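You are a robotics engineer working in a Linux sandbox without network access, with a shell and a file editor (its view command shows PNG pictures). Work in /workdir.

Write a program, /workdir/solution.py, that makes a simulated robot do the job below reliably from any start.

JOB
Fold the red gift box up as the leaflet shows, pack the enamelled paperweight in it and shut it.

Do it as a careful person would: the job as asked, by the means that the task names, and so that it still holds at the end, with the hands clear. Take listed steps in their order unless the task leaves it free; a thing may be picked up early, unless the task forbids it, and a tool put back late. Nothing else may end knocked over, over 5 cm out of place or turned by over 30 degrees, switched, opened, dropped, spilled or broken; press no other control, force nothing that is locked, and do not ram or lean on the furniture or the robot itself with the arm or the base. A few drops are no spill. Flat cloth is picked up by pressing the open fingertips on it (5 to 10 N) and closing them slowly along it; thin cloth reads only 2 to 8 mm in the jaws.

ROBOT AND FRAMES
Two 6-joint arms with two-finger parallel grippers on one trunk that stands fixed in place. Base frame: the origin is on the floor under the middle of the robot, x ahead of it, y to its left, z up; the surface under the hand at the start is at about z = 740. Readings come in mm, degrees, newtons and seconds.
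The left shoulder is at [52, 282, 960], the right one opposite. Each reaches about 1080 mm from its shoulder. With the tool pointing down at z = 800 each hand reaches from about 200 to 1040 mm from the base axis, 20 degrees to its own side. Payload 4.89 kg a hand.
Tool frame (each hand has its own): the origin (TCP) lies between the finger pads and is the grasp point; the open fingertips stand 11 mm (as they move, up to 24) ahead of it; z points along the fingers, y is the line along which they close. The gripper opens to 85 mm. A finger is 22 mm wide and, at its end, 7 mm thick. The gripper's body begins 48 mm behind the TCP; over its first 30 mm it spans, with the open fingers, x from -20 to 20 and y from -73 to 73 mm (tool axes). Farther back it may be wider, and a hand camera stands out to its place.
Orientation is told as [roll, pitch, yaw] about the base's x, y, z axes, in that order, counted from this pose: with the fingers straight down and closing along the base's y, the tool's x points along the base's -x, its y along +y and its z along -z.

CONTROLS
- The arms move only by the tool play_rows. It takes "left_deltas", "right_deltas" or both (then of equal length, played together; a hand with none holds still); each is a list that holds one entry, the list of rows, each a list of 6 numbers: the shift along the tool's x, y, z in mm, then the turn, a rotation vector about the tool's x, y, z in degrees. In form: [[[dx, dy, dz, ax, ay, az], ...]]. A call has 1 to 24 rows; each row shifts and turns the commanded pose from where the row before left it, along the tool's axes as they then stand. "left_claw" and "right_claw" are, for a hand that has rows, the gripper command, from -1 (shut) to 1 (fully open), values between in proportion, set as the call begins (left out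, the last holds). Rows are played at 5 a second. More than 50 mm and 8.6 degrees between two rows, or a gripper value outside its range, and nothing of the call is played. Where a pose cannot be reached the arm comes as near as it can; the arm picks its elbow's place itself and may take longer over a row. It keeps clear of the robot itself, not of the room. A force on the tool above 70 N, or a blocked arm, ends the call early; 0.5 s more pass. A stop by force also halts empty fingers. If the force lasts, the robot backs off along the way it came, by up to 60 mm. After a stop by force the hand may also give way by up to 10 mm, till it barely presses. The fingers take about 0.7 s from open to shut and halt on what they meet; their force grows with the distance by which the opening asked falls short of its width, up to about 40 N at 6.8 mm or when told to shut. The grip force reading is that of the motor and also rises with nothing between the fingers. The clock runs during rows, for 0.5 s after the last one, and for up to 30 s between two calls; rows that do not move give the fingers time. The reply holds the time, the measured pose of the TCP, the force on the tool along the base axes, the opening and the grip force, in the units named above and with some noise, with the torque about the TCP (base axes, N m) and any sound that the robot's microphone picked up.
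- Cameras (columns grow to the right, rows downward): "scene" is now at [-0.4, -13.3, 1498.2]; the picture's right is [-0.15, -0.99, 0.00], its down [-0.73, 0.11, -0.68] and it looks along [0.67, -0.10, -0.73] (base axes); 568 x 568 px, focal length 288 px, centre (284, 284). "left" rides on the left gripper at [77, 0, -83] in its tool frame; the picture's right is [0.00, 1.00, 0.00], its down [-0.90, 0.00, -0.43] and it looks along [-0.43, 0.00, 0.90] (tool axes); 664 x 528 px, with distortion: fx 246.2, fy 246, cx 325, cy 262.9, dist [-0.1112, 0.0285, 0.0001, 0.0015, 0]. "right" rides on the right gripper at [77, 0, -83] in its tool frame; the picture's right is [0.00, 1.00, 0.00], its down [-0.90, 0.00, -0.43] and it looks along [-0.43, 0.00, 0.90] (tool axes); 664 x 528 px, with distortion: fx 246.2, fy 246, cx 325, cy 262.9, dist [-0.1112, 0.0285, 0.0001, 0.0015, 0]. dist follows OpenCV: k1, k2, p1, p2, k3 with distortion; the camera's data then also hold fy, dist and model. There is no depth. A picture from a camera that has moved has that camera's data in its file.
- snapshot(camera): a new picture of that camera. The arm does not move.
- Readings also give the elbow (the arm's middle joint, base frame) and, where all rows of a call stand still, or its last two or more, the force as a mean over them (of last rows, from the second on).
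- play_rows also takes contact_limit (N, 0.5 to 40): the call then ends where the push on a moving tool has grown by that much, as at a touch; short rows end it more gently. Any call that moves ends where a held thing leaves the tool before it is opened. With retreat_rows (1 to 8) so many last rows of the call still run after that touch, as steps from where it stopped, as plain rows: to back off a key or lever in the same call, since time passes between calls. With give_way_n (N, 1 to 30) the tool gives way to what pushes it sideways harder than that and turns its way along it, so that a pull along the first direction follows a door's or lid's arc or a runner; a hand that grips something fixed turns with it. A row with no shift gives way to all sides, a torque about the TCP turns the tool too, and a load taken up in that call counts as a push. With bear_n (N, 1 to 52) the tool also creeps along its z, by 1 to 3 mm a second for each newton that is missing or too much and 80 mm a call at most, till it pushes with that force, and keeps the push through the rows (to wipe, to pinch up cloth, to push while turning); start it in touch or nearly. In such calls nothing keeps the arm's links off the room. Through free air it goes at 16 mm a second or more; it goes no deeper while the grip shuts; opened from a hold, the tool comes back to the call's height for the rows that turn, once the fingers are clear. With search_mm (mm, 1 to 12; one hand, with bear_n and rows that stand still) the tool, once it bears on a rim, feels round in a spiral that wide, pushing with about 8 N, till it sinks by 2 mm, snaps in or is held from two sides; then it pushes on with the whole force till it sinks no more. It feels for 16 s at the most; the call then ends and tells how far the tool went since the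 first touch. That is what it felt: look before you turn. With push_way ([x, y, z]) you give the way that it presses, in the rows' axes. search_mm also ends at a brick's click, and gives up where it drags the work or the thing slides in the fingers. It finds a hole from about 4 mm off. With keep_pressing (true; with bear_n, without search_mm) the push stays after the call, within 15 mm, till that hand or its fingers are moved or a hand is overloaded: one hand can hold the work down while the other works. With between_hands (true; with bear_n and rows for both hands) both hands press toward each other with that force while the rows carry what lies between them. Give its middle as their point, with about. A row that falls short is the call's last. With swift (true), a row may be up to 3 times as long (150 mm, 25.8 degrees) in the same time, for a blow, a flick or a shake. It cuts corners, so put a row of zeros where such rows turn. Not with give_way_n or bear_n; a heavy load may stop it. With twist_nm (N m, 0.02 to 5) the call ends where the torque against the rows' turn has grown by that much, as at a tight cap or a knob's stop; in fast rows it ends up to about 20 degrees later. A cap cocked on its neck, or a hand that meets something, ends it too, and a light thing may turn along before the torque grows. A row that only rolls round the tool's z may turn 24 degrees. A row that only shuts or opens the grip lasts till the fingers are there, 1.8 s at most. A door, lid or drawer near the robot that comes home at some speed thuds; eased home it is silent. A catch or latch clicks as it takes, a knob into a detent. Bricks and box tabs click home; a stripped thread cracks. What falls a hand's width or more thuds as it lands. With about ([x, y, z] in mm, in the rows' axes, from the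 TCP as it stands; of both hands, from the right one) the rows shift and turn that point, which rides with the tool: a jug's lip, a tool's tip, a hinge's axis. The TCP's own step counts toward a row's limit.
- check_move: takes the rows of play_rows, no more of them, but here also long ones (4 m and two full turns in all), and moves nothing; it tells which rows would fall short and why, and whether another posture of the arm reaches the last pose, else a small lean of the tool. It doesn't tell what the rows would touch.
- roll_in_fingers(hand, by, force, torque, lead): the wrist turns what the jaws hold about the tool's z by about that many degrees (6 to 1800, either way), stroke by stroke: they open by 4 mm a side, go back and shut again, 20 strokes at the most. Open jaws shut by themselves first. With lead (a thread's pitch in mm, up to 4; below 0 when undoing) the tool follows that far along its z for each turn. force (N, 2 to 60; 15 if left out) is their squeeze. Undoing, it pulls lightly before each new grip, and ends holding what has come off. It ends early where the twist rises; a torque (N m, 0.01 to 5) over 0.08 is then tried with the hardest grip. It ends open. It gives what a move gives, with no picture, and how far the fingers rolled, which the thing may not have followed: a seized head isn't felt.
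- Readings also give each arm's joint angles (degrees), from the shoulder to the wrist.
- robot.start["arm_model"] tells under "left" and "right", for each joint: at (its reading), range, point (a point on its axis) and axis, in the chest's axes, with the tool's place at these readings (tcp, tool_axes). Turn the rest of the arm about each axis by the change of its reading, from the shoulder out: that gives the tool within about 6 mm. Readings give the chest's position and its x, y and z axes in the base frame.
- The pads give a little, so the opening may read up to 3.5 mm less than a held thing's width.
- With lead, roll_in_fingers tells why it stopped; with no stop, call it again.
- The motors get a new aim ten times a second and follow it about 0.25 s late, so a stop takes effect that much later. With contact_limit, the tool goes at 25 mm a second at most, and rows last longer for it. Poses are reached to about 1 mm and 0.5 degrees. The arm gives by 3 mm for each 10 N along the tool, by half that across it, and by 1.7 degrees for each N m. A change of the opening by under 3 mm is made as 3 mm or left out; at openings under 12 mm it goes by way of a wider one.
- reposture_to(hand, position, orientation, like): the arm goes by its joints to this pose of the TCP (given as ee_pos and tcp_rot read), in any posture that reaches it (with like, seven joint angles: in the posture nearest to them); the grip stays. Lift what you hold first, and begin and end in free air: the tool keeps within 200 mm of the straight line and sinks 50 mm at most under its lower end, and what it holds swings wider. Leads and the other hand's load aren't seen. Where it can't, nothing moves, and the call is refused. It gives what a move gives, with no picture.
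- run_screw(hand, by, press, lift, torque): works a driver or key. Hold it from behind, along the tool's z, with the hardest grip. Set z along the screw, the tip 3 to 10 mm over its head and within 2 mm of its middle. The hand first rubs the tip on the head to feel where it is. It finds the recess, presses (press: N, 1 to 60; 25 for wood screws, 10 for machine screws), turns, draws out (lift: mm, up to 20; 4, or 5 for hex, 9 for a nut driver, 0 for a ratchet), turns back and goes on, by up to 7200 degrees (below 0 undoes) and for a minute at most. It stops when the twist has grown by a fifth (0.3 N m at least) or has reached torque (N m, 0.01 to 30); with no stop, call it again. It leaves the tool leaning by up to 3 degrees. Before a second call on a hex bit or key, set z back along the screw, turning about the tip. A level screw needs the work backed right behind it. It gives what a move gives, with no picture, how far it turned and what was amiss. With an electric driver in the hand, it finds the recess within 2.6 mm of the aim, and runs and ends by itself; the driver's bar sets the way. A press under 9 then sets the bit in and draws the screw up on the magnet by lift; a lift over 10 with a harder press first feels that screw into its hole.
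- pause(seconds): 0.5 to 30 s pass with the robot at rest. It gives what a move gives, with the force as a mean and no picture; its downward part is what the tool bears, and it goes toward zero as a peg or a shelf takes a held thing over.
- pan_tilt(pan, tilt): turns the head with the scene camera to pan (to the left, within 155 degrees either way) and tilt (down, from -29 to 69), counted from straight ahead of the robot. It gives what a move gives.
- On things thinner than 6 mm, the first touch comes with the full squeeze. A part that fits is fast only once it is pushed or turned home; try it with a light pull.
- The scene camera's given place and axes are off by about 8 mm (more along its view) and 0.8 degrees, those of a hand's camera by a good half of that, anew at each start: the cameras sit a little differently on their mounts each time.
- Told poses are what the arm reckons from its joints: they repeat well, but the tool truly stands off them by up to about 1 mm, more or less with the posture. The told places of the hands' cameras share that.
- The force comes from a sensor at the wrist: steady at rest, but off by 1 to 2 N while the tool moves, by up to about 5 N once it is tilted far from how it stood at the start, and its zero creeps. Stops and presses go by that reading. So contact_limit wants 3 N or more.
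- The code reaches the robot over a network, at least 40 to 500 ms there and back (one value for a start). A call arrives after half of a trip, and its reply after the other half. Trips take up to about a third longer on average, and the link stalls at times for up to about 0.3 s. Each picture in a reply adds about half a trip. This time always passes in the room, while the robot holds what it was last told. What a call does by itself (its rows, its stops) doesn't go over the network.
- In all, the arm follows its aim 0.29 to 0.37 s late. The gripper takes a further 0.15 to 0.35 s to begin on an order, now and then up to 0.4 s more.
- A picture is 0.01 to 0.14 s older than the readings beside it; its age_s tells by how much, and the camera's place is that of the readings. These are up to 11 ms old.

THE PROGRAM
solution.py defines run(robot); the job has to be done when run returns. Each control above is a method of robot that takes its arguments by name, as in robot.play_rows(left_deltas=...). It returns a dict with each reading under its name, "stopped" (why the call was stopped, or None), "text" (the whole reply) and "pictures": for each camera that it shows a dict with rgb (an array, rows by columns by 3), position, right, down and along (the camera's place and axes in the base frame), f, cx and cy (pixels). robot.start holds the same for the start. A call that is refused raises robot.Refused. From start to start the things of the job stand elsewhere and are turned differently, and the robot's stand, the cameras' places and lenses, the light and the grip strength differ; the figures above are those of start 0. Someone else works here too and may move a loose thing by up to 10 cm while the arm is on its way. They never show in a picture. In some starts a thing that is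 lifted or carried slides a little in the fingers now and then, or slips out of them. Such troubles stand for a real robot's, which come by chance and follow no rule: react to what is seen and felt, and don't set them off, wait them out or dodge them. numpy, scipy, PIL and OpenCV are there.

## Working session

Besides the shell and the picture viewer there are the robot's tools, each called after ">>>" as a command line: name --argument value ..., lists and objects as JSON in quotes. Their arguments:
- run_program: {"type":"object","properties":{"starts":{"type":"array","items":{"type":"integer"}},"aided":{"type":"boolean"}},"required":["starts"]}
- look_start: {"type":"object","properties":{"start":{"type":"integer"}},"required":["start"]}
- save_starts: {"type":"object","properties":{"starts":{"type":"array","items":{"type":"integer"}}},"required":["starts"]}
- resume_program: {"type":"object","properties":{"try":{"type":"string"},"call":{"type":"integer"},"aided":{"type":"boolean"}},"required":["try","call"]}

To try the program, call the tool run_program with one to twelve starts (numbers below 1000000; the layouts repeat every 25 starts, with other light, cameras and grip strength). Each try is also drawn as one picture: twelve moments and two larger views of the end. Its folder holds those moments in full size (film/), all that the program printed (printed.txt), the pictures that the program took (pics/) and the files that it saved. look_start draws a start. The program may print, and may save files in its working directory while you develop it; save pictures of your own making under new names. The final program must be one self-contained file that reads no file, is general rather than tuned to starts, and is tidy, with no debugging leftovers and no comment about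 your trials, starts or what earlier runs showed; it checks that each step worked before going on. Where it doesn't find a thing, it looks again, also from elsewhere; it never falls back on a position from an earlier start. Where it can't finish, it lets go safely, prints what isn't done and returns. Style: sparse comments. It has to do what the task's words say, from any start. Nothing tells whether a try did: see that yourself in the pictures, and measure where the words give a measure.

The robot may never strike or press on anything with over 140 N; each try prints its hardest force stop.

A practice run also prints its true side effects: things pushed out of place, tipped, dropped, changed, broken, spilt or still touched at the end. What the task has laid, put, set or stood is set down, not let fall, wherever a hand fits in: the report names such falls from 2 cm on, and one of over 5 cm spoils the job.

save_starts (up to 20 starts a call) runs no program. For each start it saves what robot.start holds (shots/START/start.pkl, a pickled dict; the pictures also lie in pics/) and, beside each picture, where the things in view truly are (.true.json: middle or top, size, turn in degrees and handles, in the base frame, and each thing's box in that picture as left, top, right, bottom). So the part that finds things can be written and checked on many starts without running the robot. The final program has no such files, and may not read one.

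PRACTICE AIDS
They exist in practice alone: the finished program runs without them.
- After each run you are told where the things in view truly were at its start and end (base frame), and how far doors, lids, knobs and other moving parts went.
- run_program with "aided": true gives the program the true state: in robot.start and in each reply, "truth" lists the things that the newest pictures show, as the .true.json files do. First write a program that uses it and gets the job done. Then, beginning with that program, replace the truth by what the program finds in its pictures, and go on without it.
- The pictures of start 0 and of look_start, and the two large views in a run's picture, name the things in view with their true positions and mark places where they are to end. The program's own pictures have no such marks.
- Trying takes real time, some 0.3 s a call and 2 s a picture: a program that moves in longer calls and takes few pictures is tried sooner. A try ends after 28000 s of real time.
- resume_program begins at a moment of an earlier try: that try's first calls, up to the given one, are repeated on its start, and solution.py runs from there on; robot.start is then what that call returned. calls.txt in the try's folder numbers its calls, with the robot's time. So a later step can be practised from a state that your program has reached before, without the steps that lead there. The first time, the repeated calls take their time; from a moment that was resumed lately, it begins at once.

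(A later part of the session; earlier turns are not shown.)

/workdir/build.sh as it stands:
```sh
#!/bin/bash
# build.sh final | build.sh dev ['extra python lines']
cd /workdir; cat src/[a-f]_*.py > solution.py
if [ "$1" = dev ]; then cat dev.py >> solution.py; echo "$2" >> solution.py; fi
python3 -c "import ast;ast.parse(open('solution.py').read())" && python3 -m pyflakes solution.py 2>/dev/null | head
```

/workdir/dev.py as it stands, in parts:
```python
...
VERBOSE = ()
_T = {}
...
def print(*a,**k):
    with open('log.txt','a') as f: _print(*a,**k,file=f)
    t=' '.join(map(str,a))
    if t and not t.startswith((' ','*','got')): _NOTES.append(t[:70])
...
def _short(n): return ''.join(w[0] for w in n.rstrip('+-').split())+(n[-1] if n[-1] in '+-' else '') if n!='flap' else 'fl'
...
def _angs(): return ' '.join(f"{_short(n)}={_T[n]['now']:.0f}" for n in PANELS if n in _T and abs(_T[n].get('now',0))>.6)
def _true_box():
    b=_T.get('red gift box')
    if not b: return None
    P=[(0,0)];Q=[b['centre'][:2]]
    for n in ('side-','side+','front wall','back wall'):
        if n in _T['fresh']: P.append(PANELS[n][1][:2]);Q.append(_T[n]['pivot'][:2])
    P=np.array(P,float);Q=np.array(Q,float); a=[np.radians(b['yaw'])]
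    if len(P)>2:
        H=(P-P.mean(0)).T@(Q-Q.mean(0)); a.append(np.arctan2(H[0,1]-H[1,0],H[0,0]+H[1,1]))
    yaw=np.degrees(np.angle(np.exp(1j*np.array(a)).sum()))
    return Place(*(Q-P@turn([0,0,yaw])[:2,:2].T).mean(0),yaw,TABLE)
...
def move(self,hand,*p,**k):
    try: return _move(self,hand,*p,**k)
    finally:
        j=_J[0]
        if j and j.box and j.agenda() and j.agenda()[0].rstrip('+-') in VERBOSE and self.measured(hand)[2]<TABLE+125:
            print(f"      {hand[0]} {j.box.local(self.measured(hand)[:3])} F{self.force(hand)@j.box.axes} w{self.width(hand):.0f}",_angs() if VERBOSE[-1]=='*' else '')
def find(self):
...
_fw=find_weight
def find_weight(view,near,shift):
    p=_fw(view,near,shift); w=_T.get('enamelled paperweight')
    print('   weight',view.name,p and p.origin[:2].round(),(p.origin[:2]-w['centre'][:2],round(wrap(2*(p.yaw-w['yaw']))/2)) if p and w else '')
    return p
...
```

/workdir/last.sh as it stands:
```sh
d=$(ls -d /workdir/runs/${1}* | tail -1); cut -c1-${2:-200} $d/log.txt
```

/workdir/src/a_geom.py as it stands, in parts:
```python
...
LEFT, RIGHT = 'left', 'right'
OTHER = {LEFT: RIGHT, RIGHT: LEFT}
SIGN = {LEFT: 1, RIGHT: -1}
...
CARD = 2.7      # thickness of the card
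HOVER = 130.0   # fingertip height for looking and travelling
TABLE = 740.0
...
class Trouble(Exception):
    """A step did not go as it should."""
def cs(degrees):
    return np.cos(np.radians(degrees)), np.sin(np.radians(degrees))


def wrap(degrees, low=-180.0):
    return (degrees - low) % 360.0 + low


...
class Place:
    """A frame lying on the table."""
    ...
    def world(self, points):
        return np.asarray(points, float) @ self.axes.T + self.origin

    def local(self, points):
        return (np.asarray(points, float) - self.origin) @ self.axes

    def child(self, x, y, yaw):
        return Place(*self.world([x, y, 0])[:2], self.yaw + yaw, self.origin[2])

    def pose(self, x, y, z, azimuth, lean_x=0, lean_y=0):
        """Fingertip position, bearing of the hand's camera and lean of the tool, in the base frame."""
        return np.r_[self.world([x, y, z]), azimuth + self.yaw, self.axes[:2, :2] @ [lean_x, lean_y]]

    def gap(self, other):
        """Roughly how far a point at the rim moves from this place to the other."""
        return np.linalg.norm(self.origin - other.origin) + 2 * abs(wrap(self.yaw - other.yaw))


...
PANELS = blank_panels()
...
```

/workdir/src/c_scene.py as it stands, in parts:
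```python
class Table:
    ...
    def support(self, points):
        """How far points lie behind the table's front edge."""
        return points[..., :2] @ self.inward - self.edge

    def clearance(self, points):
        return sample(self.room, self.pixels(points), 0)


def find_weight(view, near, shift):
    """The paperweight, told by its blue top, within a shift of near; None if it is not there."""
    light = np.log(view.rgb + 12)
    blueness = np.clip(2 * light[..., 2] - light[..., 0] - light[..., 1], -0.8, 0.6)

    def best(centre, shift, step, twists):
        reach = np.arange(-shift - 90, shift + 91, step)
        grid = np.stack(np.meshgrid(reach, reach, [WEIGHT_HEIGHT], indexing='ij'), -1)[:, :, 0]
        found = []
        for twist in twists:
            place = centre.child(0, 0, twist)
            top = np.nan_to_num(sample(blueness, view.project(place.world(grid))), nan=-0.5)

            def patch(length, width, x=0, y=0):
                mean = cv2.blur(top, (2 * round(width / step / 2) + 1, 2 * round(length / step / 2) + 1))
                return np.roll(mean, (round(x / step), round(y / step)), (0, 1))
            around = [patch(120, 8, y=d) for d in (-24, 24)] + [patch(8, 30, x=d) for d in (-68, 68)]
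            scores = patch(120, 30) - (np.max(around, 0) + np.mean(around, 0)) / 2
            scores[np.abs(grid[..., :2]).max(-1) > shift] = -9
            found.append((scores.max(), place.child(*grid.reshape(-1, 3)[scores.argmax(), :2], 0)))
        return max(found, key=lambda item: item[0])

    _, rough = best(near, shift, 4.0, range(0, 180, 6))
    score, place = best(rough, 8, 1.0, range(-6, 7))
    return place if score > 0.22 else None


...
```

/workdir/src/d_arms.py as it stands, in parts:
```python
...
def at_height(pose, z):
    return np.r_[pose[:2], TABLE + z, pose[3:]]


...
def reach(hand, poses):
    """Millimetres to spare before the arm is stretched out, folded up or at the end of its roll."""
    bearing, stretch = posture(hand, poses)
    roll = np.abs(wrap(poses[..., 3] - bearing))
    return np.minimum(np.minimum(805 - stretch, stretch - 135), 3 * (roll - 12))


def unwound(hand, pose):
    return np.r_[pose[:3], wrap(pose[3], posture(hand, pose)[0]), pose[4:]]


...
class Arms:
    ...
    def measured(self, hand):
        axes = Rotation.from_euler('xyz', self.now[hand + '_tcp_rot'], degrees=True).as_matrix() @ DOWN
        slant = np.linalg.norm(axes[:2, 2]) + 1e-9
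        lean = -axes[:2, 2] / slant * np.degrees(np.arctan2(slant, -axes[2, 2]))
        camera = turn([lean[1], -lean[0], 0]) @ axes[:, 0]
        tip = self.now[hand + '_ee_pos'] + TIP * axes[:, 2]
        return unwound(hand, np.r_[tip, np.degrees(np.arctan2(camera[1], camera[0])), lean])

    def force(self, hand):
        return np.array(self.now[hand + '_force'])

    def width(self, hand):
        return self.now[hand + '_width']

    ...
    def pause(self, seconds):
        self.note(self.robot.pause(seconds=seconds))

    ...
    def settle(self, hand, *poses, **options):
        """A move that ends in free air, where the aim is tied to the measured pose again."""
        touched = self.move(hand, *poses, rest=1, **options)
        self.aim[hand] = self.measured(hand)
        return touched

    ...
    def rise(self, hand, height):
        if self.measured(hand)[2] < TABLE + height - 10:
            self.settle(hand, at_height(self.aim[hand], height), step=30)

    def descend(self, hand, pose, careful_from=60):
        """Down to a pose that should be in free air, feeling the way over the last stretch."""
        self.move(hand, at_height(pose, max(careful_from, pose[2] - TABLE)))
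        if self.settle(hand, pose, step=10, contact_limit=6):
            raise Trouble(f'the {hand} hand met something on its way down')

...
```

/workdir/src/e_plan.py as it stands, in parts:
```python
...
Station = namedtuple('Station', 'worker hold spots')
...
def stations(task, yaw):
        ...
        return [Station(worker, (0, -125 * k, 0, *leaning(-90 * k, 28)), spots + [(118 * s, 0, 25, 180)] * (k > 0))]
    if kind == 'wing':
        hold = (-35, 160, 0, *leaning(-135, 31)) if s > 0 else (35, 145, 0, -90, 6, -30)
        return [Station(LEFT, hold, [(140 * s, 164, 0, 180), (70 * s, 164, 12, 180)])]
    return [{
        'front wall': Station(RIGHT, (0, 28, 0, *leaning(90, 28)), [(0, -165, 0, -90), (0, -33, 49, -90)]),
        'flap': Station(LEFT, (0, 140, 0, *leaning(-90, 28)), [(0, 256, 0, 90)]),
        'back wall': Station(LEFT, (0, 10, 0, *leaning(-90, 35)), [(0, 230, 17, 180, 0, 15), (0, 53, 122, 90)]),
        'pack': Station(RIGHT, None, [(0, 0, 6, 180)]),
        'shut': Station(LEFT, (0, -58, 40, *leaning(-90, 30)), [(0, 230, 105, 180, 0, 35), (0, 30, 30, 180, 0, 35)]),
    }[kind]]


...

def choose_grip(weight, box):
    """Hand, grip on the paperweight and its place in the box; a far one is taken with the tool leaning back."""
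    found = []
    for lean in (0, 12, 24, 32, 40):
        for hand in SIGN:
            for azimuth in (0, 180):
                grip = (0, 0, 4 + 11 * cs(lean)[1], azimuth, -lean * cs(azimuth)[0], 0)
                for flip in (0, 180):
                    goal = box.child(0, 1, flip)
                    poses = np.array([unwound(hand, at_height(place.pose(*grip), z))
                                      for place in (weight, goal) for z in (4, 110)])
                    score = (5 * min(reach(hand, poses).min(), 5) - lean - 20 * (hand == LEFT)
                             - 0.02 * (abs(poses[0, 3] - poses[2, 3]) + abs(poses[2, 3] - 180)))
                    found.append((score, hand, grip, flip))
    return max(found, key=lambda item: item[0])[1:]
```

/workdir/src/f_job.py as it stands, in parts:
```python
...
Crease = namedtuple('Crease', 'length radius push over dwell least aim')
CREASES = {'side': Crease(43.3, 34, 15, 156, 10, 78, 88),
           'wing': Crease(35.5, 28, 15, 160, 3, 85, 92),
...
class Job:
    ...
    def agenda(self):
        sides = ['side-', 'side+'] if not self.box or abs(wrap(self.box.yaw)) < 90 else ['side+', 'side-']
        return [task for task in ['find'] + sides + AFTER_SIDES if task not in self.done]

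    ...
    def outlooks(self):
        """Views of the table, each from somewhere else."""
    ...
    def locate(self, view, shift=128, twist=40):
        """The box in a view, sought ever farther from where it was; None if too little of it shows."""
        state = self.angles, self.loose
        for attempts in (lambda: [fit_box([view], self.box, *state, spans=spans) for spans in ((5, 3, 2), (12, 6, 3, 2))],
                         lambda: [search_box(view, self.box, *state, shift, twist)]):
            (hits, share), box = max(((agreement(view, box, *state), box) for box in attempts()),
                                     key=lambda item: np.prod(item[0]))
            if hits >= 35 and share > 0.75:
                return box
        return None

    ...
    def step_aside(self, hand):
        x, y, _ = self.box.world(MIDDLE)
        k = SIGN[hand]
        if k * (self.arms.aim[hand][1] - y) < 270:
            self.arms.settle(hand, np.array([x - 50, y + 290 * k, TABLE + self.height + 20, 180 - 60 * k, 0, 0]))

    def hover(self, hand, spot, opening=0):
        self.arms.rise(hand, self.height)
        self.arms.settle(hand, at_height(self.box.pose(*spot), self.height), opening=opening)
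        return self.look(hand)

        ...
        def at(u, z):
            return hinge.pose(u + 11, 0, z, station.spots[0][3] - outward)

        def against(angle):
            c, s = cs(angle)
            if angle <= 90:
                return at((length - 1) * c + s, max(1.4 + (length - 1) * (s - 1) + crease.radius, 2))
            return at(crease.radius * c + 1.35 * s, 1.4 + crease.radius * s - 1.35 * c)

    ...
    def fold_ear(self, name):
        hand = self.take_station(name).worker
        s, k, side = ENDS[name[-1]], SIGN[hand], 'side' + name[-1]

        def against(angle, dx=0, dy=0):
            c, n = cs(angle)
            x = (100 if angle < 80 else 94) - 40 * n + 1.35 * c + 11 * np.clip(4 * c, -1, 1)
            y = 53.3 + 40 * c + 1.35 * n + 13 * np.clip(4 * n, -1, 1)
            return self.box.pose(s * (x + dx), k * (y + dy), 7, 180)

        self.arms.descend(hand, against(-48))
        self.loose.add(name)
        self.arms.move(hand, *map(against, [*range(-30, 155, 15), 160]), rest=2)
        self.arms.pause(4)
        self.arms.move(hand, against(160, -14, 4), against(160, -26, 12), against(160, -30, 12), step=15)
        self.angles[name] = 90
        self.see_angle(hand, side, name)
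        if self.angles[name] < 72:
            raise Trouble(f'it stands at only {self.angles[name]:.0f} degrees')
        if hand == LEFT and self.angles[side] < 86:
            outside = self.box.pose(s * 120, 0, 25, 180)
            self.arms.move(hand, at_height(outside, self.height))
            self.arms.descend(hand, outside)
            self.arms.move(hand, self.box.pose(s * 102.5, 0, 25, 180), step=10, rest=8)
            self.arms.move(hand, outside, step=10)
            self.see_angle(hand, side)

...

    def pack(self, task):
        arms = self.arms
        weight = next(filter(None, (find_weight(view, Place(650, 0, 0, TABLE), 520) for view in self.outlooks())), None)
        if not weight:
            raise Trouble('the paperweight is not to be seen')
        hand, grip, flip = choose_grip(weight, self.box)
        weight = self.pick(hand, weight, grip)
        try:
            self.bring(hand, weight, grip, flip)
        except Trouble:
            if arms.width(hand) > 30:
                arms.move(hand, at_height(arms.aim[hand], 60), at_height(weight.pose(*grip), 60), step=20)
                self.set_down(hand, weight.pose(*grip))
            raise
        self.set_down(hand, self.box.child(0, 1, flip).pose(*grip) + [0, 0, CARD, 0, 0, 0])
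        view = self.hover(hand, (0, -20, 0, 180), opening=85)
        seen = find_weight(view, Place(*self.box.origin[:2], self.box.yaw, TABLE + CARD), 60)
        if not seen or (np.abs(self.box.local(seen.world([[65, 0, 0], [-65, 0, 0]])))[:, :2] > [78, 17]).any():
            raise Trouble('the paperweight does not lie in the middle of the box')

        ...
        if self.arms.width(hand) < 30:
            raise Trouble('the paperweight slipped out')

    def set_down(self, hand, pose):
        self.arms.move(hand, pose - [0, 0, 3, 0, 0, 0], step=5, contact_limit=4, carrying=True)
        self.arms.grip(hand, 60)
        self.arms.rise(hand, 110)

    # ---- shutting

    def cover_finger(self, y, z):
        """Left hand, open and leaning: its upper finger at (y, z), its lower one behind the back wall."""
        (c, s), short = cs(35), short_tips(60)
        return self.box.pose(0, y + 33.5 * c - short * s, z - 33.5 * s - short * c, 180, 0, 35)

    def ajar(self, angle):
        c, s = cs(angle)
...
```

View /workdir/tmp/a.png

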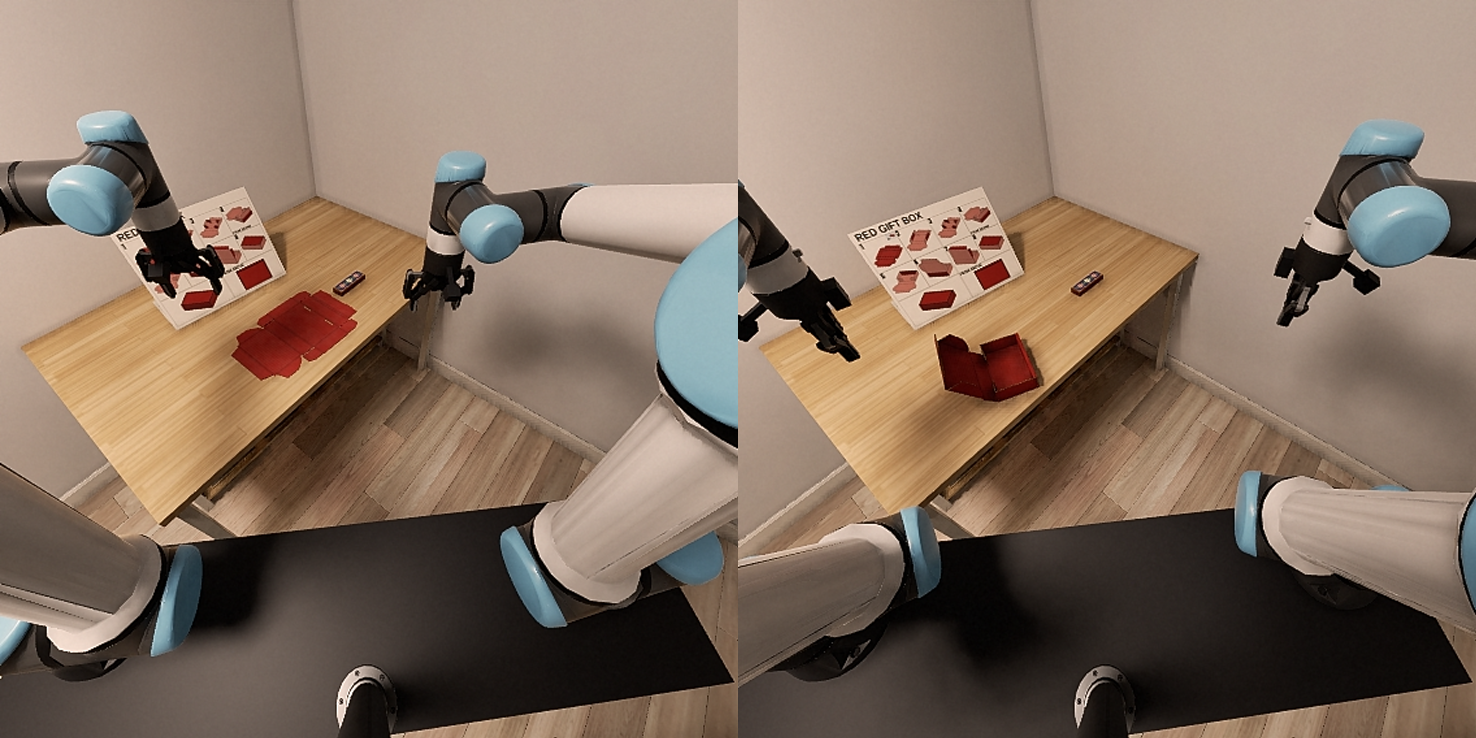

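```bash
cd /workdir && python3 - <<'EOF'
p='src/c_scene.py'; s=open(p).read()
s=s.replace("def find_weight(view, near, shift):","def find_weight(view, table, near, shift):")
s=s.replace("""    blueness = np.clip(2 * light[..., 2] - light[..., 0] - light[..., 1], -0.8, 0.6)
""","""    blueness = np.clip(2 * light[..., 2] - light[..., 0] - light[..., 1], -0.8, 0.6)
    # The robot's joint caps are blue too, but much paler.
    blueness[cv2.blur(np.float32((blueness > 0.3) & (view.rgb[..., 1] > 80)), (5, 5)) > 0.9] = -0.8
""")
s=s.replace("""            scores[np.abs(grid[..., :2]).max(-1) > shift] = -9
""","""            scores[(np.abs(grid[..., :2]).max(-1) > shift) | (table.support(place.world(grid)) < 0)] = -9
""")
open(p,'w').write(s)

p='src/e_plan.py'; s=open(p).read()
s=s[:s.index("def choose_grip")]+'''def choose_grip(weight, goal):
    """Hand, grip on the paperweight and its way round at the goal; a far one is taken with the tool leaning back."""
    found = []
    for lean in (0, 12, 24, 32, 40):
        for hand in SIGN:
            for azimuth in (0, 180):
                grip = (0, 0, 4 + 11 * cs(lean)[1], azimuth, -lean * cs(azimuth)[0], 0)
                for flip in (0, 180):
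                    poses = np.array([unwound(hand, at_height(place.pose(*grip), z))
                                      for place in (weight, goal.child(0, 0, flip)) for z in (4, HOVER)])
                    score = (5 * min(reach(hand, poses).min(), 5) - lean - 20 * (hand == LEFT)
                             - 0.02 * (abs(poses[0, 3] - poses[2, 3]) + abs(poses[2, 3] - 180)))
                    found.append((score, hand, grip, flip))
    return max(found, key=lambda item: item[0])[1:]
'''
s=s.replace("'pack': Station(RIGHT, None, [(0, 0, 6, 180)]),","'pack': Station(RIGHT, None, [(0, 0, 6, 180), (0, -140, 6, 180)]),")
open(p,'w').write(s)

p='src/f_job.py'; s=open(p).read()
s=s.replace("hits >= 35 and","hits >= 28 and")
s=s.replace("'side': Crease(43.3, 34, 15, 156, 10, 78, 88)","'side': Crease(43.3, 34, 15, 154, 10, 78, 87)")
old=s[s.index("        def against(angle, dx=0, dy=0):"):s.index("        self.angles[name] = 90\n")]
new='''        def at(x, y, z=7):
            return self.box.pose(s * x, k * y, z, 180)

        self.arms.descend(hand, at(142, 66))
        self.loose.add(name)
        # Halfway the finger slides upward, which lifts the ear's corner over the slots in the base.
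        sweep = [(132, 75), (122, 82), (112, 95), (100, 105), (85, 104), (70, 97), (58, 87), (52, 77),
                 (55, 68, 14), (58, 60, 21), (58, 53, 21), (57, 44, 14), (60, 35), (67.5, 28.7)]
        if self.arms.move(hand, *(at(*p) for p in sweep), rest=2, contact_limit=12):
            self.arms.move(hand, self.arms.aim[hand] + np.r_[self.box.axes @ [0, 10 * k, 5], 0, 0, 0], step=4)
            raise Trouble('it caught on something')
        self.arms.pause(4)
        self.arms.move(hand, at(54, 33), at(42, 41), at(38, 41), step=15)
'''
s=s.replace(old,new)
old=s[s.index("    def pack(self"):s.index("    # ---- shutting")]
new='''    def on_floor(self, weight):
        """The same place on what lies under it: the table or the bottom of the box."""
        inside = (np.abs(self.box.local(weight.origin)[:2]) < [91, 56]).all()
        return Place(*weight.origin[:2], weight.yaw, TABLE + CARD * inside)

    def pack(self, task):
        """Lay the paperweight before the box, look at both again, then lift it in."""
        anywhere = Place(650, 0, 0, TABLE)
        weight = next(filter(None, (find_weight(view, self.table, anywhere, 520) for view in self.outlooks())), None)
        if not weight:
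            raise Trouble('the paperweight is not to be seen')
        before = max((self.box.child(x, -140, 0) for x in (0, 30, 60)),
                     key=lambda place: min(self.table.support(place.origin), self.table.clearance(place.origin) - 30, 50))
        if self.on_floor(weight).origin[2] == TABLE:
            weight = self.shift_weight(weight, before)
        self.hover(RIGHT, (0, -40, 0, 180), opening=75)
        self.shift_weight(weight, self.on_floor(self.box.child(0, 1, 0)))
        view = self.hover(RIGHT, (0, -20, 0, 180), opening=85)
        seen = find_weight(view, self.table, self.on_floor(self.box), 60)
        if not seen or (np.abs(self.box.local(seen.world([[65, 0, 0], [-65, 0, 0]])))[:, :2] > [78, 17]).any():
            raise Trouble('the paperweight does not lie in the middle of the box')

    def pick(self, hand, weight, grip):
        """Home in on the paperweight and grip it across its middle; returns where it lay."""
        arms = self.arms
        for height, shift in ((HOVER, 130), (60, 130), (45, 24)):
            arms.settle(hand, at_height(weight.pose(*grip), max(height, 41 + grip[2])), opening=75)
            seen = find_weight(self.view(hand), self.table, self.on_floor(weight), shift)
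            if not seen:
                raise Trouble('the paperweight is not seen where it should be')
            seen.yaw = weight.yaw + wrap(2 * (seen.yaw - weight.yaw)) / 2
            seen = self.on_floor(Place(*seen.origin[:2], seen.yaw, TABLE))
            if seen.gap(weight) > 40:
                raise Trouble('the paperweight has moved')
            weight = seen
        arms.move(hand, at_height(weight.pose(*grip), 45), opening=64, rest=1)
        arms.descend(hand, weight.pose(*grip), careful_from=45)
        arms.grip(hand, 0)
        if not 37 < arms.width(hand) < 46:
            arms.grip(hand, 75)
            raise Trouble('the fingers missed the paperweight')
        return weight

    def shift_weight(self, weight, goal):
        """Carry the paperweight just above the table, and higher only across the front wall."""
        arms = self.arms
        hand, grip, flip = choose_grip(weight, goal)
        self.step_aside(OTHER[hand])
        weight = self.pick(hand, weight, grip)
        start, end = weight.pose(*grip), goal.child(0, 0, flip).pose(*grip)
        (x, y, _), (x2, y2, _) = self.box.local([weight.origin, goal.origin])
        if goal.origin[2] > weight.origin[2]:
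            way = [(x, y, 12), (x, y, 12), (x2, -92, 12)] + [(x2, -92, 53)] * 3 + [(x2, y2, 53)] * 2
        else:
            way = [(x, y, 12), (x, min(y, y2), 12), (x2, y2, 12)]
        way = [np.r_[self.box.world(np.add(spot, [0, 0, grip[2]])), (start if k < 2 else end)[3:]] for k, spot in enumerate(way)]
        arms.move(hand, *way, step=20, carrying=True)
        if not self.set_down(hand, end):
            arms.move(hand, *way[::-1], step=20, carrying=True)
            self.set_down(hand, start)
            raise Trouble('something is in the way of the paperweight')
        return goal

    def set_down(self, hand, pose):
        """Lower the paperweight and let go, unless it lands too early."""
        arms = self.arms
        if arms.width(hand) < 30:
            raise Trouble('the paperweight slipped out')
        arms.move(hand, pose - [0, 0, 3, 0, 0, 0], step=5, contact_limit=4, carrying=True)
        if arms.measured(hand)[2] > pose[2] + 17:
            return False
        arms.grip(hand, 60)
        arms.rise(hand, 110)
        return True

'''
s=s.replace(old,new)
open(p,'w').write(s)
s=open('dev.py').read()
s=s.replace("def find_weight(view,near,shift):\n    p=_fw(view,near,shift)","def find_weight(view,table,near,shift):\n    p=_fw(view,table,near,shift)")
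s=s.replace("""        if j and j.box and j.agenda() and j.agenda()[0].rstrip('+-') in VERBOSE and self.measured(hand)[2]<TABLE+125:
            print(f"      {hand[0]} {j.box.local(self.measured(hand)[:3])} F{self.force(hand)@j.box.axes} w{self.width(hand):.0f}",_angs() if VERBOSE[-1]=='*' else '')""",
"""        if j and j.box and j.agenda():
            print(f"      @{self.robot.n} {hand[0]} {j.box.local(self.measured(hand)[:3])} F{self.force(hand)@j.box.axes} w{self.width(hand):.0f}",_changes())""")
s=s.replace("def _true_box():","""_LAST={}
def _changes():
    out=[]
    for n in PANELS:
        if n in _T and abs(_T[n].get('now',0)-_LAST.get(n,0))>1.5: _LAST[n]=_T[n]['now']; out.append(f"{_short(n)}={_LAST[n]:.0f}")
    w=_T.get('enamelled paperweight')
    if w and np.linalg.norm(np.subtract(w['centre'],_LAST.get('w',0)))>2: _LAST['w']=w['centre']; out.append(f"pw{np.round(w['centre'])}")
    return ' '.join(out)
def _true_box():""")
open('dev.py','w').write(s)
open('last.sh','w').write('''d=$(ls -d /workdir/runs/${1}* | tail -1); grep -v "^      @" $d/log.txt | cut -c1-${2:-200}\n''')
EOF
cat tmp/t4.py | head -30; cat tmp/t5.py
```

```text
exec(open('/workdir/tmp/t2.py').read().split("if __name__")[0])
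for n in range(25):
    s,T,v,true=calibrated(n); t=time.time(); w=T['enamelled paperweight']
    p=find_weight(v,Place(650,0,0,740),520)
    print(n,None if p is None else (p.origin[:2]-w['centre'][:2]).round(),p and round(wrap(2*(p.yaw-w['yaw']))/2),round(time.time()-t,1),end=' | ' if n%3<2 else '\n')
print(json.dumps(s['arm_model']['left'])[:1500])
exec(open('/workdir/tmp/t2.py').read().split("if __name__")[0].replace("'c_scene.py'","'c_scene.py','d_arms.py','e_plan.py'"))
for n in range(25):
    s,T,v,box=calibrated(n); t=time.time(); tb=Table(v,box)
    m={e:best_leeway(tb,'side'+e,box.origin[None,:2],box.yaw)[0] for e in ENDS}
    e=max(m,key=m.get); o='+-'[e=='+']; ang={'side'+e:87}; tasks=['side'+o]+TASKS[2:]
    g=choose_place(tb,box,ang,tasks,range(-20,21,5))
    sp=[round(best_leeway(tb,k,g.origin[None,:2],g.yaw)[0]) for k in tasks]
    h,grip,way=plan_carry(tb,box,g,ang,[e]); fp=footprint(ang)
    room=[round(room_for(tb,fp,p.origin[None,:2],p.yaw)[0]) for p in [box]+way]
    w=T['enamelled paperweight']; gh,gg,fl=choose_grip(Place(*w['centre'][:2],w['yaw'],740),g)
    print(n,box.origin[:2].astype(int),int(box.yaw),e,round(m[e]),'->',g.origin[:2].astype(int),g.yaw,'min',min(sp),tasks[np.argmin(sp)],'|',h[0],'via',way[5].origin[:2].astype(int),'room',room[0],min(room[3:]),'sup',round(min(tb.support(p.world(MIDDLE)) for p in way)),'reach',round(min(reach(h,p.pose(*grip)) for p in [box]+way)),'|',gh[0],round(gg[4]),round(reach(gh,Place(*w['centre'][:2],w['yaw'],740).pose(*gg))),round(time.time()-t,1))
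print([k for k in s if 'head' in k])
```

```bash
cd /workdir && python3 - <<'EOF'
p='src/f_job.py'; s=open(p).read()
s=s.replace("""            seen.yaw = weight.yaw + wrap(2 * (seen.yaw - weight.yaw)) / 2
            seen = self.on_floor(Place(*seen.origin[:2], seen.yaw, TABLE))
""","""            seen = self.on_floor(Place(*seen.origin[:2], weight.yaw + wrap(2 * (seen.yaw - weight.yaw)) / 2, TABLE))
""")
open(p,'w').write(s)
EOF
head -20 tmp/t2.py | cut -c1-200; sed -i 's/find_weight(v,Place/find_weight(v,Table(v,true),Place/; /arm_model/d' tmp/t4.py; python3 tmp/t4.py
```

```text
import sys,time,pickle,json
exec(''.join(open('/workdir/src/'+f).read() for f in('a_geom.py','b_vision.py','c_scene.py')))
np.set_printoptions(precision=2,suppress=True,linewidth=200)
def calibrated(n):
    s=pickle.load(open(f'/workdir/shots/{n}/start.pkl','rb'))
    T={t['name']:t for t in json.load(open(f'/workdir/shots/{n}/pics/000_scene.true.json'))['things']}; b=T['red gift box']
    v=View('scene',s['pictures']['scene'],np.zeros(6))
    box=find_blank(v,740.); true=Place(*b['centre'][:2],b['yaw'],740.)
    P=np.c_[np.vstack([r[0] for r in RIMS.values()])[::5],np.zeros(len(np.vstack([r[0] for r in RIMS.values()])[::5]))]
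    px=v.project(box.world(P))
    def e(m):
        v.mount[:]=m; return np.r_[(v.project(true.world(P))-px).ravel(),m/np.repeat([10,1.],3)*3]
    e(least_squares(e,np.zeros(6)).x)
    return s,T,v,true
if __name__=='__main__':
  ims=[];keep={}
  for n in range(25):
    s,T,v,true=calibrated(n); t=time.time()
    tb=Table(v,true); keep[n]=(T,tb.room,tb.inward,tb.edge)
    im=v.from_above(Place(0,0,0,740),tb.XS,tb.YS).astype(np.uint8)[...,::-1].copy()
0 [-1.  4.] 1 0.7 | 1 [ 5. -1.] 0 0.7 | 2 [ 0. -3.] 3 0.7
3 [ 6. -3.] 3 0.6 | 4 [-4.  5.] -2 0.6 | 5 [ 6. -6.] 0 0.6
6 [-1.  3.] 2 0.6 | 7 [ 3. -6.] -1 0.6 | 8 [ 2. -4.] 0 0.6
9 [ 4. -1.] 1 0.6 | 10 [2. 1.] -1 0.6 | 11 [-1. -2.] 0 0.6
12 [-2. -1.] 0 0.6 | 13 [ 3. -1.] 1 0.6 | 14 [-5. 11.] 0 0.6
15 [-3.  1.] 0 0.6 | 16 [-2.  0.] -1 0.6 | 17 [3. 1.] 0 0.6
18 [-2.  3.] 0 0.6 | 19 [ 8. -4.] 1 0.6 | 20 [ 6. -4.] 0 0.6
21 [ 2. -6.] -1 0.6 | 22 [ 1. -3.] 0 0.6 | 23 [3. 2.] 1 0.6
24 [ 4. -1.] -1 0.6 | 
```

```bash
cd /workdir && ./build.sh dev ""
```

```text
(no output)
```

>>> run_program --starts '[9,12,17,21,8,0]' --aided true

```text
start 9: the program ran to its end; ended at 186 s after 80 calls; force stops 0; side effects: none; picture: runs/043_start9/film.png
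truly, at the start (base frame, mm): red gift box middle [791.0, 108.0, 741.0], turned 44.0 degrees; enamelled paperweight middle [971.0, -43.0, 751.0], turned -44.0 degrees; red gift box inside top [790.0, 109.0, 743.0], turned 44.0 degrees; red gift box lid flap middle [640.0, 267.0, 741.0], turned to 0.0 degrees (shut 90.0, open 0.0); red gift box lid middle [687.0, 217.0, 741.0], turned to -0.0 degrees (shut 90.0, open 0.0); red gift box left lid wing middle [611.0, 148.0, 741.0], turned to 0.0 degrees (shut 90.0, open 0.0); red gift box right lid wing middle [759.0, 290.0, 741.0], turned to 0.0 degrees (shut 90.0, open 0.0); red gift box back wall middle [737.0, 164.0, 741.0], turned to -0.0 degrees (shut 90.0, open 0.0); red gift box left back ear middle [656.0, 86.0, 741.0], turned to 0.0 degrees (shut 90.0, open 0.0); red gift box left front ear middle [765.0, -28.0, 741.0], turned to -0.0 degrees (shut 90.0, open 0.0); red gift box left side middle [709.0, 30.0, 741.0], turned to 0.0 degrees (shut 90.0, open 0.0); red gift box right back ear middle [819.0, 242.0, 741.0], turned to 0.0 degrees (shut 90.0, open 0.0); red gift box right side middle [873.0, 186.0, 741.0], turned to 0.0 degrees (shut 90.0, open 0.0)
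truly, at the end (base frame, mm): red gift box middle [792.0, 109.0, 742.0], turned 44.0 degrees; enamelled paperweight middle [971.0, -43.0, 751.0], turned -44.0 degrees; red gift box inside top [791.0, 110.0, 743.0], turned 44.0 degrees; red gift box lid flap middle [640.0, 268.0, 742.0], turned to -0.0 degrees (shut 90.0, open 0.0); red gift box left lid wing middle [612.0, 149.0, 742.0], turned to -0.0 degrees (shut 90.0, open 0.0); red gift box lid middle [688.0, 218.0, 742.0], turned to -0.1 degrees (shut 90.0, open 0.0)
truly, parts that move: red gift box lid flap turns from 90 (shut) to 0 (open) degrees: 0 at the start, 0 to 0 on the way, -0 at the end; red gift box lid turns from 90 (shut) to 0 (open) degrees: -0 at the start, -0.1 to -0 on the way, -0.1 at the end; red gift box left lid wing turns from 90 (shut) to 0 (open) degrees: 0 at the start, 0 to 0 on the way, -0 at the end; red gift box right lid wing turns from 90 (shut) to 0 (open) degrees: 0 at the start, 0 to 0 on the way, -0 at the end; red gift box back wall turns from 90 (shut) to 0 (open) degrees: -0 at the start, -0 to 0.2 on the way, 0 at the end; red gift box left back ear turns from 90 (shut) to 0 (open) degrees: 0 at the start, -73.4 to 0.1 on the way, -41.5 at the end; red gift box left front ear turns from 90 (shut) to 0 (open) degrees: -0 at the start, -73.5 to -0 on the way, -41.5 at the end; red gift box left side turns from 90 (shut) to 0 (open) degrees: 0 at the start, 0 to 159 on the way, 95 at the end
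side-: it stands at only 63 degrees | side-: it stands at only 64 degrees | side-: the box is not seen where it should be | side-: the box is not seen where it should be | side-: the box is not seen where it should be | Not done: side-, side+, front ear+, front ear-, back ear+, back ear-, 
s-=95 fe-=-42 be-=-42

start 12: the program ran to its end; ended at 755 s after 378 calls; force stops 0; side effects: none; picture: runs/043_start12/film.png
truly, at the start (base frame, mm): red gift box middle [392.0, 5.0, 741.0], turned 17.0 degrees; enamelled paperweight middle [424.0, -205.0, 751.0], turned -6.0 degrees; red gift box inside top [392.0, 6.0, 743.0], turned 17.0 degrees; box leaflet middle [702.0, 27.0, 873.0], turned -109.0 degrees; red gift box right back ear middle [477.0, 113.0, 741.0], turned to 0.0 degrees (shut 90.0, open 0.0); red gift box right lid wing middle [444.0, 182.0, 741.0], turned to 0.0 degrees (shut 90.0, open 0.0); red gift box right side middle [500.0, 39.0, 741.0], turned to 0.0 degrees (shut 90.0, open 0.0); red gift box inner wall middle [430.0, -117.0, 741.0], turned to -0.0 degrees (shut 90.0, open 0.0); red gift box right front ear middle [524.0, -38.0, 741.0], turned to -0.0 degrees (shut 90.0, open 0.0); red gift box back wall middle [369.0, 80.0, 741.0], turned to -0.0 degrees (shut 90.0, open 0.0); red gift box wall top middle [423.0, -94.0, 741.0], turned to -0.0 degrees (shut 90.0, open 0.0); red gift box lid middle [347.0, 149.0, 741.0], turned to -0.0 degrees (shut 90.0, open 0.0); red gift box lid flap middle [327.0, 215.0, 741.0], turned to 0.0 degrees (shut 90.0, open 0.0); red gift box front wall middle [416.0, -70.0, 741.0], turned to -0.0 degrees (shut 90.0, open 0.0)
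truly, at the end (base frame, mm): red gift box middle [397.0, 3.0, 741.0], turned 17.0 degrees; enamelled paperweight middle [400.0, 3.0, 754.0], turned 17.0 degrees; red gift box inside top [396.0, 4.0, 743.0], turned 17.0 degrees; red gift box lid flap middle [355.0, 140.0, 870.0], turned to 57.1 degrees (shut 90.0, open 0.0); red gift box right lid wing middle [448.0, 131.0, 824.0], turned to 91.5 degrees (shut 90.0, open 0.0); red gift box lid middle [362.0, 116.0, 813.0], turned to 9.3 degrees (shut 90.0, open 0.0); red gift box left lid wing middle [282.0, 80.0, 824.0], turned to 90.3 degrees (shut 90.0, open 0.0); red gift box right back ear middle [446.0, 73.0, 763.0], turned to 91.9 degrees (shut 90.0, open 0.0); red gift box wall top middle [412.0, -49.0, 785.0], turned to 84.2 degrees (shut 90.0, open 0.0); red gift box back wall middle [375.0, 72.0, 756.0], turned to 44.0 degrees (shut 90.0, open 0.0)
truly, parts that move: red gift box right back ear turns from 90 (shut) to 0 (open) degrees: 0 at the start, -27.9 to 158.2 on the way, 91.9 at the end; red gift box right lid wing turns from 90 (shut) to 0 (open) degrees: 0 at the start, 0 to 158.7 on the way, 91.5 at the end; red gift box right side turns from 90 (shut) to 0 (open) degrees: 0 at the start, 0 to 146.5 on the way, 88.8 at the end; red gift box inner wall turns from 90 (shut) to 0 (open) degrees: -0 at the start, -0.9 to 108.5 on the way, 94.8 at the end; red gift box right front ear turns from 90 (shut) to 0 (open) degrees: -0 at the start, -27.9 to 156.4 on the way, 89.5 at the end; red gift box back wall turns from 90 (shut) to 0 (open) degrees: -0 at the start, -0.2 to 85.2 on the way, 44 at the end; red gift box wall top turns from 90 (shut) to 0 (open) degrees: -0 at the start, -0.5 to 98.4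 on the way, 84.2 at the end; red gift box lid turns from 90 (shut) to 0 (open) degrees: -0 at the start, -0.1 to 24.3 on the way, 9.3 at the end
shut: the left hand met something on its way down | shut: the left hand met something on its way down | shut: the left hand met something on its way down | shut: the left hand met something on its way down | shut: the left hand met something on its way down | Not done: shut
fw=89 wt=84 iw=95 bw=44 l=9 fl=57 s+=89 fe+=90 be+=92 w+=92 s-=89 fe-=90 be-=91 w-=90

start 17: the program ran to its end; ended at 206 s after 111 calls; force stops 0; side effects: none; picture: runs/043_start17/film.png
truly, at the start (base frame, mm): red gift box middle [361.0, 124.0, 741.0], turned -38.0 degrees; enamelled paperweight middle [399.0, -149.0, 751.0], turned 18.0 degrees; red gift box inside top [362.0, 125.0, 743.0], turned -38.0 degrees; red gift box lid flap middle [497.0, 296.0, 741.0], turned to 0.0 degrees (shut 90.0, open 0.0); box leaflet middle [703.0, 72.0, 873.0], turned -75.0 degrees; red gift box right front ear middle [399.0, -9.0, 741.0], turned to -0.0 degrees (shut 90.0, open 0.0); red gift box lid middle [455.0, 243.0, 741.0], turned to -0.0 degrees (shut 90.0, open 0.0); red gift box right side middle [449.0, 54.0, 741.0], turned to 0.0 degrees (shut 90.0, open 0.0); red gift box left lid wing middle [376.0, 308.0, 741.0], turned to 0.0 degrees (shut 90.0, open 0.0); red gift box right lid wing middle [536.0, 181.0, 741.0], turned to 0.0 degrees (shut 90.0, open 0.0); red gift box right back ear middle [497.0, 115.0, 741.0], turned to 0.0 degrees (shut 90.0, open 0.0); red gift box back wall middle [409.0, 185.0, 741.0], turned to -0.0 degrees (shut 90.0, open 0.0); red gift box left back ear middle [320.0, 255.0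, 741.0], turned to 0.0 degrees (shut 90.0, open 0.0); red gift box front wall middle [312.0, 63.0, 741.0], turned to -0.0 degrees (shut 90.0, open 0.0); red gift box wall top middle [297.0, 43.0, 741.0], turned to -0.0 degrees (shut 90.0, open 0.0); red gift box inner wall middle [281.0, 24.0, 741.0], turned to -0.0 degrees (shut 90.0, open 0.0)
truly, at the end (base frame, mm): red gift box middle [361.0, 124.0, 741.0], turned -38.0 degrees; enamelled paperweight middle [399.0, -149.0, 751.0], turned 18.0 degrees; red gift box inside top [362.0, 125.0, 743.0], turned -38.0 degrees; red gift box left lid wing middle [376.0, 308.0, 742.0], turned to -0.0 degrees (shut 90.0, open 0.0); red gift box lid flap middle [498.0, 296.0, 742.0], turned to -0.0 degrees (shut 90.0, open 0.0); red gift box lid middle [455.0, 242.0, 742.0], turned to -0.0 degrees (shut 90.0, open 0.0); red gift box left back ear middle [321.0, 255.0, 742.0], turned to 0.1 degrees (shut 90.0, open 0.0); red gift box back wall middle [410.0, 185.0, 742.0], turned to 0.0 degrees (shut 90.0, open 0.0); red gift box right lid wing middle [537.0, 181.0, 742.0], turned to -0.0 degrees (shut 90.0, open 0.0); red gift box left side middle [272.0, 194.0, 742.0], turned to 0.1 degrees (shut 90.0, open 0.0); red gift box right back ear middle [498.0, 114.0, 742.0], turned to 0.1 degrees (shut 90.0, open 0.0)
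truly, parts that move: red gift box lid flap turns from 90 (shut) to 0 (open) degrees: 0 at the start, 0 to 0 on the way, -0 at the end; red gift box right front ear turns from 90 (shut) to 0 (open) degrees: -0 at the start, -0 to -0 on the way, 0 at the end; red gift box lid turns from 90 (shut) to 0 (open) degrees: -0 at the start, -0 to -0 on the way, -0 at the end; red gift box right side turns from 90 (shut) to 0 (open) degrees: 0 at the start, 0 to 0.2 on the way, 0.2 at the end; red gift box left lid wing turns from 90 (shut) to 0 (open) degrees: 0 at the start, 0 to 0 on the way, -0 at the end; red gift box right lid wing turns from 90 (shut) to 0 (open) degrees: 0 at the start, 0 to 0 on the way, -0 at the end; red gift box right back ear turns from 90 (shut) to 0 (open) degrees: 0 at the start, 0 to 0.1 on the way, 0.1 at the end; red gift box back wall turns from 90 (shut) to 0 (open) degrees: -0 at the start, -0 to 0.1 on the way, 0 at the end
side-: left hand out of reach, approached as far as the arm can: row 1 | side-: left hand out of reach, approached as far as the arm can: row 3 | side-: left hand out of reach, approached as far as the arm can: row 4 | side-: left hand out of reach, approached as far as the arm can: row 3 | side-: left hand out of reach, approached as far as the arm can: row 3 | Not done: side-, side+, front ear+, front ear-, back ear+, back ear-,

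start 21: the program ran to its end; ended at 874 s after 420 calls; force stops 0; side effects: none; picture: runs/043_start21/film.png
truly, at the start (base frame, mm): red gift box middle [860.0, 49.0, 741.0], turned 129.0 degrees; enamelled paperweight middle [837.0, -332.0, 751.0], turned 128.0 degrees; red gift box inside top [859.0, 48.0, 743.0], turned 129.0 degrees; red gift box right lid wing middle [676.0, 32.0, 741.0], turned to 0.0 degrees (shut 90.0, open 0.0); red gift box right back ear middle [729.0, 88.0, 741.0], turned to 0.0 degrees (shut 90.0, open 0.0); red gift box left lid wing middle [805.0, -127.0, 741.0], turned to 0.0 degrees (shut 90.0, open 0.0); red gift box lid flap middle [689.0, -89.0, 741.0], turned to 0.0 degrees (shut 90.0, open 0.0); red gift box right side middle [789.0, 137.0, 741.0], turned to 0.0 degrees (shut 90.0, open 0.0); red gift box lid middle [743.0, -46.0, 741.0], turned to -0.0 degrees (shut 90.0, open 0.0)
truly, at the end (base frame, mm): red gift box middle [735.0, 46.0, 741.0], turned -10.0 degrees; enamelled paperweight middle [732.0, 47.0, 754.0], turned 171.0 degrees
truly, parts that move: red gift box right lid wing turns from 90 (shut) to 0 (open) degrees: 0 at the start, 0 to 153.3 on the way, 87.6 at the end; red gift box right back ear turns from 90 (shut) to 0 (open) degrees: 0 at the start, -27.9 to 155.4 on the way, 89.2 at the end; red gift box left lid wing turns from 90 (shut) to 0 (open) degrees: 0 at the start, 0 to 156.2 on the way, 88.8 at the end; red gift box lid flap turns from 90 (shut) to 0 (open) degrees: 0 at the start, 0 to 101.6 on the way, 86.7 at the end; red gift box right side turns from 90 (shut) to 0 (open) degrees: 0 at the start, 0 to 146 on the way, 89.3 at the end; red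 gift box lid turns from 90 (shut) to 0 (open) degrees: -0 at the start, -0.1 to 92.7 on the way, 92.7 at the end; red gift box back wall turns from 90 (shut) to 0 (open) degrees: -0 at the start, -0.3 to 90.6 on the way, 87 at the end; red gift box front wall turns from 90 (shut) to 0 (open) degrees: -0 at the start, -0.1 to 90.7 on the way, 89.3 at the end
pack: the paperweight is not seen where it should be
fw=89 wt=84 iw=95 bw=87 l=93 fl=87 s+=89 fe+=90 be+=89 w+=88 s-=89 fe-=90 be-=89 w-=89

start 8: the program ran to its end; ended at 789 s after 398 calls; force stops 0; side effects: none; picture: runs/043_start8/film.png
truly, at the start (base frame, mm): red gift box middle [830.0, 138.0, 741.0], turned -15.0 degrees; enamelled paperweight middle [792.0, -258.0, 751.0], turned 105.0 degrees; red gift box inside top [831.0, 140.0, 743.0], turned -15.0 degrees; red gift box left back ear middle [741.0, 242.0, 741.0], turned to 0.0 degrees (shut 90.0, open 0.0); red gift box left side middle [721.0, 168.0, 741.0], turned to 0.0 degrees (shut 90.0, open 0.0); red gift box left lid wing middle [771.0, 313.0, 741.0], turned to 0.0 degrees (shut 90.0, open 0.0); red gift box left front ear middle [700.0, 90.0, 741.0], turned to -0.0 degrees (shut 90.0, open 0.0); red gift box back wall middle [850.0, 214.0, 741.0], turned to -0.0 degrees (shut 90.0, open 0.0); red gift box lid middle [869.0, 285.0, 741.0], turned to -0.0 degrees (shut 90.0, open 0.0); red gift box front wall middle [810.0, 63.0, 741.0], turned to -0.0 degrees (shut 90.0, open 0.0); red gift box lid flap middle [887.0, 351.0, 741.0], turned to 0.0 degrees (shut 90.0, open 0.0); red gift box wall top middle [804.0, 39.0, 741.0], turned to -0.0 degrees (shut 90.0, open 0.0)
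truly, at the end (base frame, mm): red gift box middle [696.0, 56.0, 741.0], turned -6.0 degrees; enamelled paperweight middle [698.0, 56.0, 754.0], turned 174.0 degrees
truly, parts that move: red gift box left back ear turns from 90 (shut) to 0 (open) degrees: 0 at the start, -27.9 to 156.7 on the way, 89.3 at the end; red gift box left side turns from 90 (shut) to 0 (open) degrees: 0 at the start, 0 to 146.2 on the way, 89.8 at the end; red gift box left lid wing turns from 90 (shut) to 0 (open) degrees: 0 at the start, -0.1 to 159.4 on the way, 90.6 at the end; red gift box left front ear turns from 90 (shut) to 0 (open) degrees: -0 at the start, -27.9 to 155.2 on the way, 89.5 at the end; red gift box back wall turns from 90 (shut) to 0 (open) degrees: -0 at the start, -0.2 to 90.6 on the way, 87 at the end; red gift box lid turns from 90 (shut) to 0 (open) degrees: -0 at the start, -0.1 to 92.9 on the way, 92.9 at the end; red gift box front wall turns from 90 (shut) to 0 (open) degrees: -0 at the start, -0.7 to 90.7 on the way, 89.3 at the end; red gift box lid flap turns from 90 (shut) to 0 (open) degrees: 0 at the start, 0 to 104.9 on the way, 86.5 at the end

fw=89 wt=85 iw=94 bw=87 l=93 fl=86 s+=90 fe+=90 be+=91 w+=90 s-=90 fe-=90 be-=89 w-=91

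start 0: the program ran to its end; ended at 773 s after 383 calls; force stops 0; side effects: none; picture: runs/043_start0/film.png
truly, at the start (base frame, mm): red gift box middle [761.0, 145.0, 741.0], turned -38.0 degrees; enamelled paperweight middle [756.0, -298.0, 751.0], turned 126.0 degrees; red gift box inside top [762.0, 146.0, 743.0], turned -38.0 degrees; red gift box left side middle [671.0, 214.0, 741.0], turned to 0.0 degrees (shut 90.0, open 0.0); red gift box left back ear middle [719.0, 275.0, 741.0], turned to 0.0 degrees (shut 90.0, open 0.0); red gift box left front ear middle [622.0, 151.0, 741.0], turned to -0.0 degrees (shut 90.0, open 0.0); red gift box left lid wing middle [773.0, 329.0, 741.0], turned to 0.0 degrees (shut 90.0, open 0.0); red gift box back wall middle [808.0, 207.0, 741.0], turned to -0.0 degrees (shut 90.0, open 0.0); red gift box front wall middle [713.0, 83.0, 741.0], turned to -0.0 degrees (shut 90.0, open 0.0); red gift box wall top middle [698.0, 63.0, 741.0], turned to -0.0 degrees (shut 90.0, open 0.0); red gift box lid middle [853.0, 265.0, 741.0], turned to -0.0 degrees (shut 90.0, open 0.0); red gift box inner wall middle [683.0, 44.0, 741.0], turned to -0.0 degrees (shut 90.0, open 0.0); red gift box lid flap middle [895.0, 319.0, 741.0], turned to 0.0 degrees (shut 90.0, open 0.0); red gift box right side middle [850.0, 76.0, 741.0], turned to 0.0 degrees (shut 90.0, open 0.0); red gift box right back ear middle [897.0, 137.0, 741.0], turned to 0.0 degrees (shut 90.0, open 0.0); red gift box right front ear middle [801.0, 12.0, 741.0], turned to -0.0 degrees (shut 90.0, open 0.0)
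truly, at the end (base frame, mm): red gift box middle [673.0, 65.0, 741.0], turned 0.0 degrees; enamelled paperweight middle [672.0, 64.0, 754.0], turned 180.0 degrees; red gift box left back ear middle [606.0, 119.0, 763.0], turned to 89.4 degrees (shut 90.0, open 0.0)
truly, parts that move: red gift box left side turns from 90 (shut) to 0 (open) degrees: 0 at the start, 0 to 146.6 on the way, 89 at the end; red gift box left back ear turns from 90 (shut) to 0 (open) degrees: 0 at the start, -28 to 157.2 on the way, 89.4 at the end; red gift box left front ear turns from 90 (shut) to 0 (open) degrees: -0 at the start, -28.1 to 155.9 on the way, 89.5 at the end; red gift box left lid wing turns from 90 (shut) to 0 (open) degrees: 0 at the start, 0 to 157.1 on the way, 89.3 at the end; red gift box back wall turns from 90 (shut) to 0 (open) degrees: -0 at the start, -0.2 to 90.6 on the way, 87 at the end; red gift box front wall turns from 90 (shut) to 0 (open) degrees: -0 at the start, -0 to 90.7 on the way, 89.4 at the end; red gift box wall top turns from 90 (shut) to 0 (open) degrees: -0 at the start, -0.6 to 98.5 on the way, 81.9 at the end; red gift box lid turns from 90 (shut) to 0 (open) degrees: -0 at the start, -0.1 to 92.5 on the way, 92.5 at the end

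fw=89 wt=82 iw=97 bw=87 l=92 fl=87 s+=89 fe+=90 be+=89 w+=90 s-=89 fe-=90 be-=89 w-=89
```

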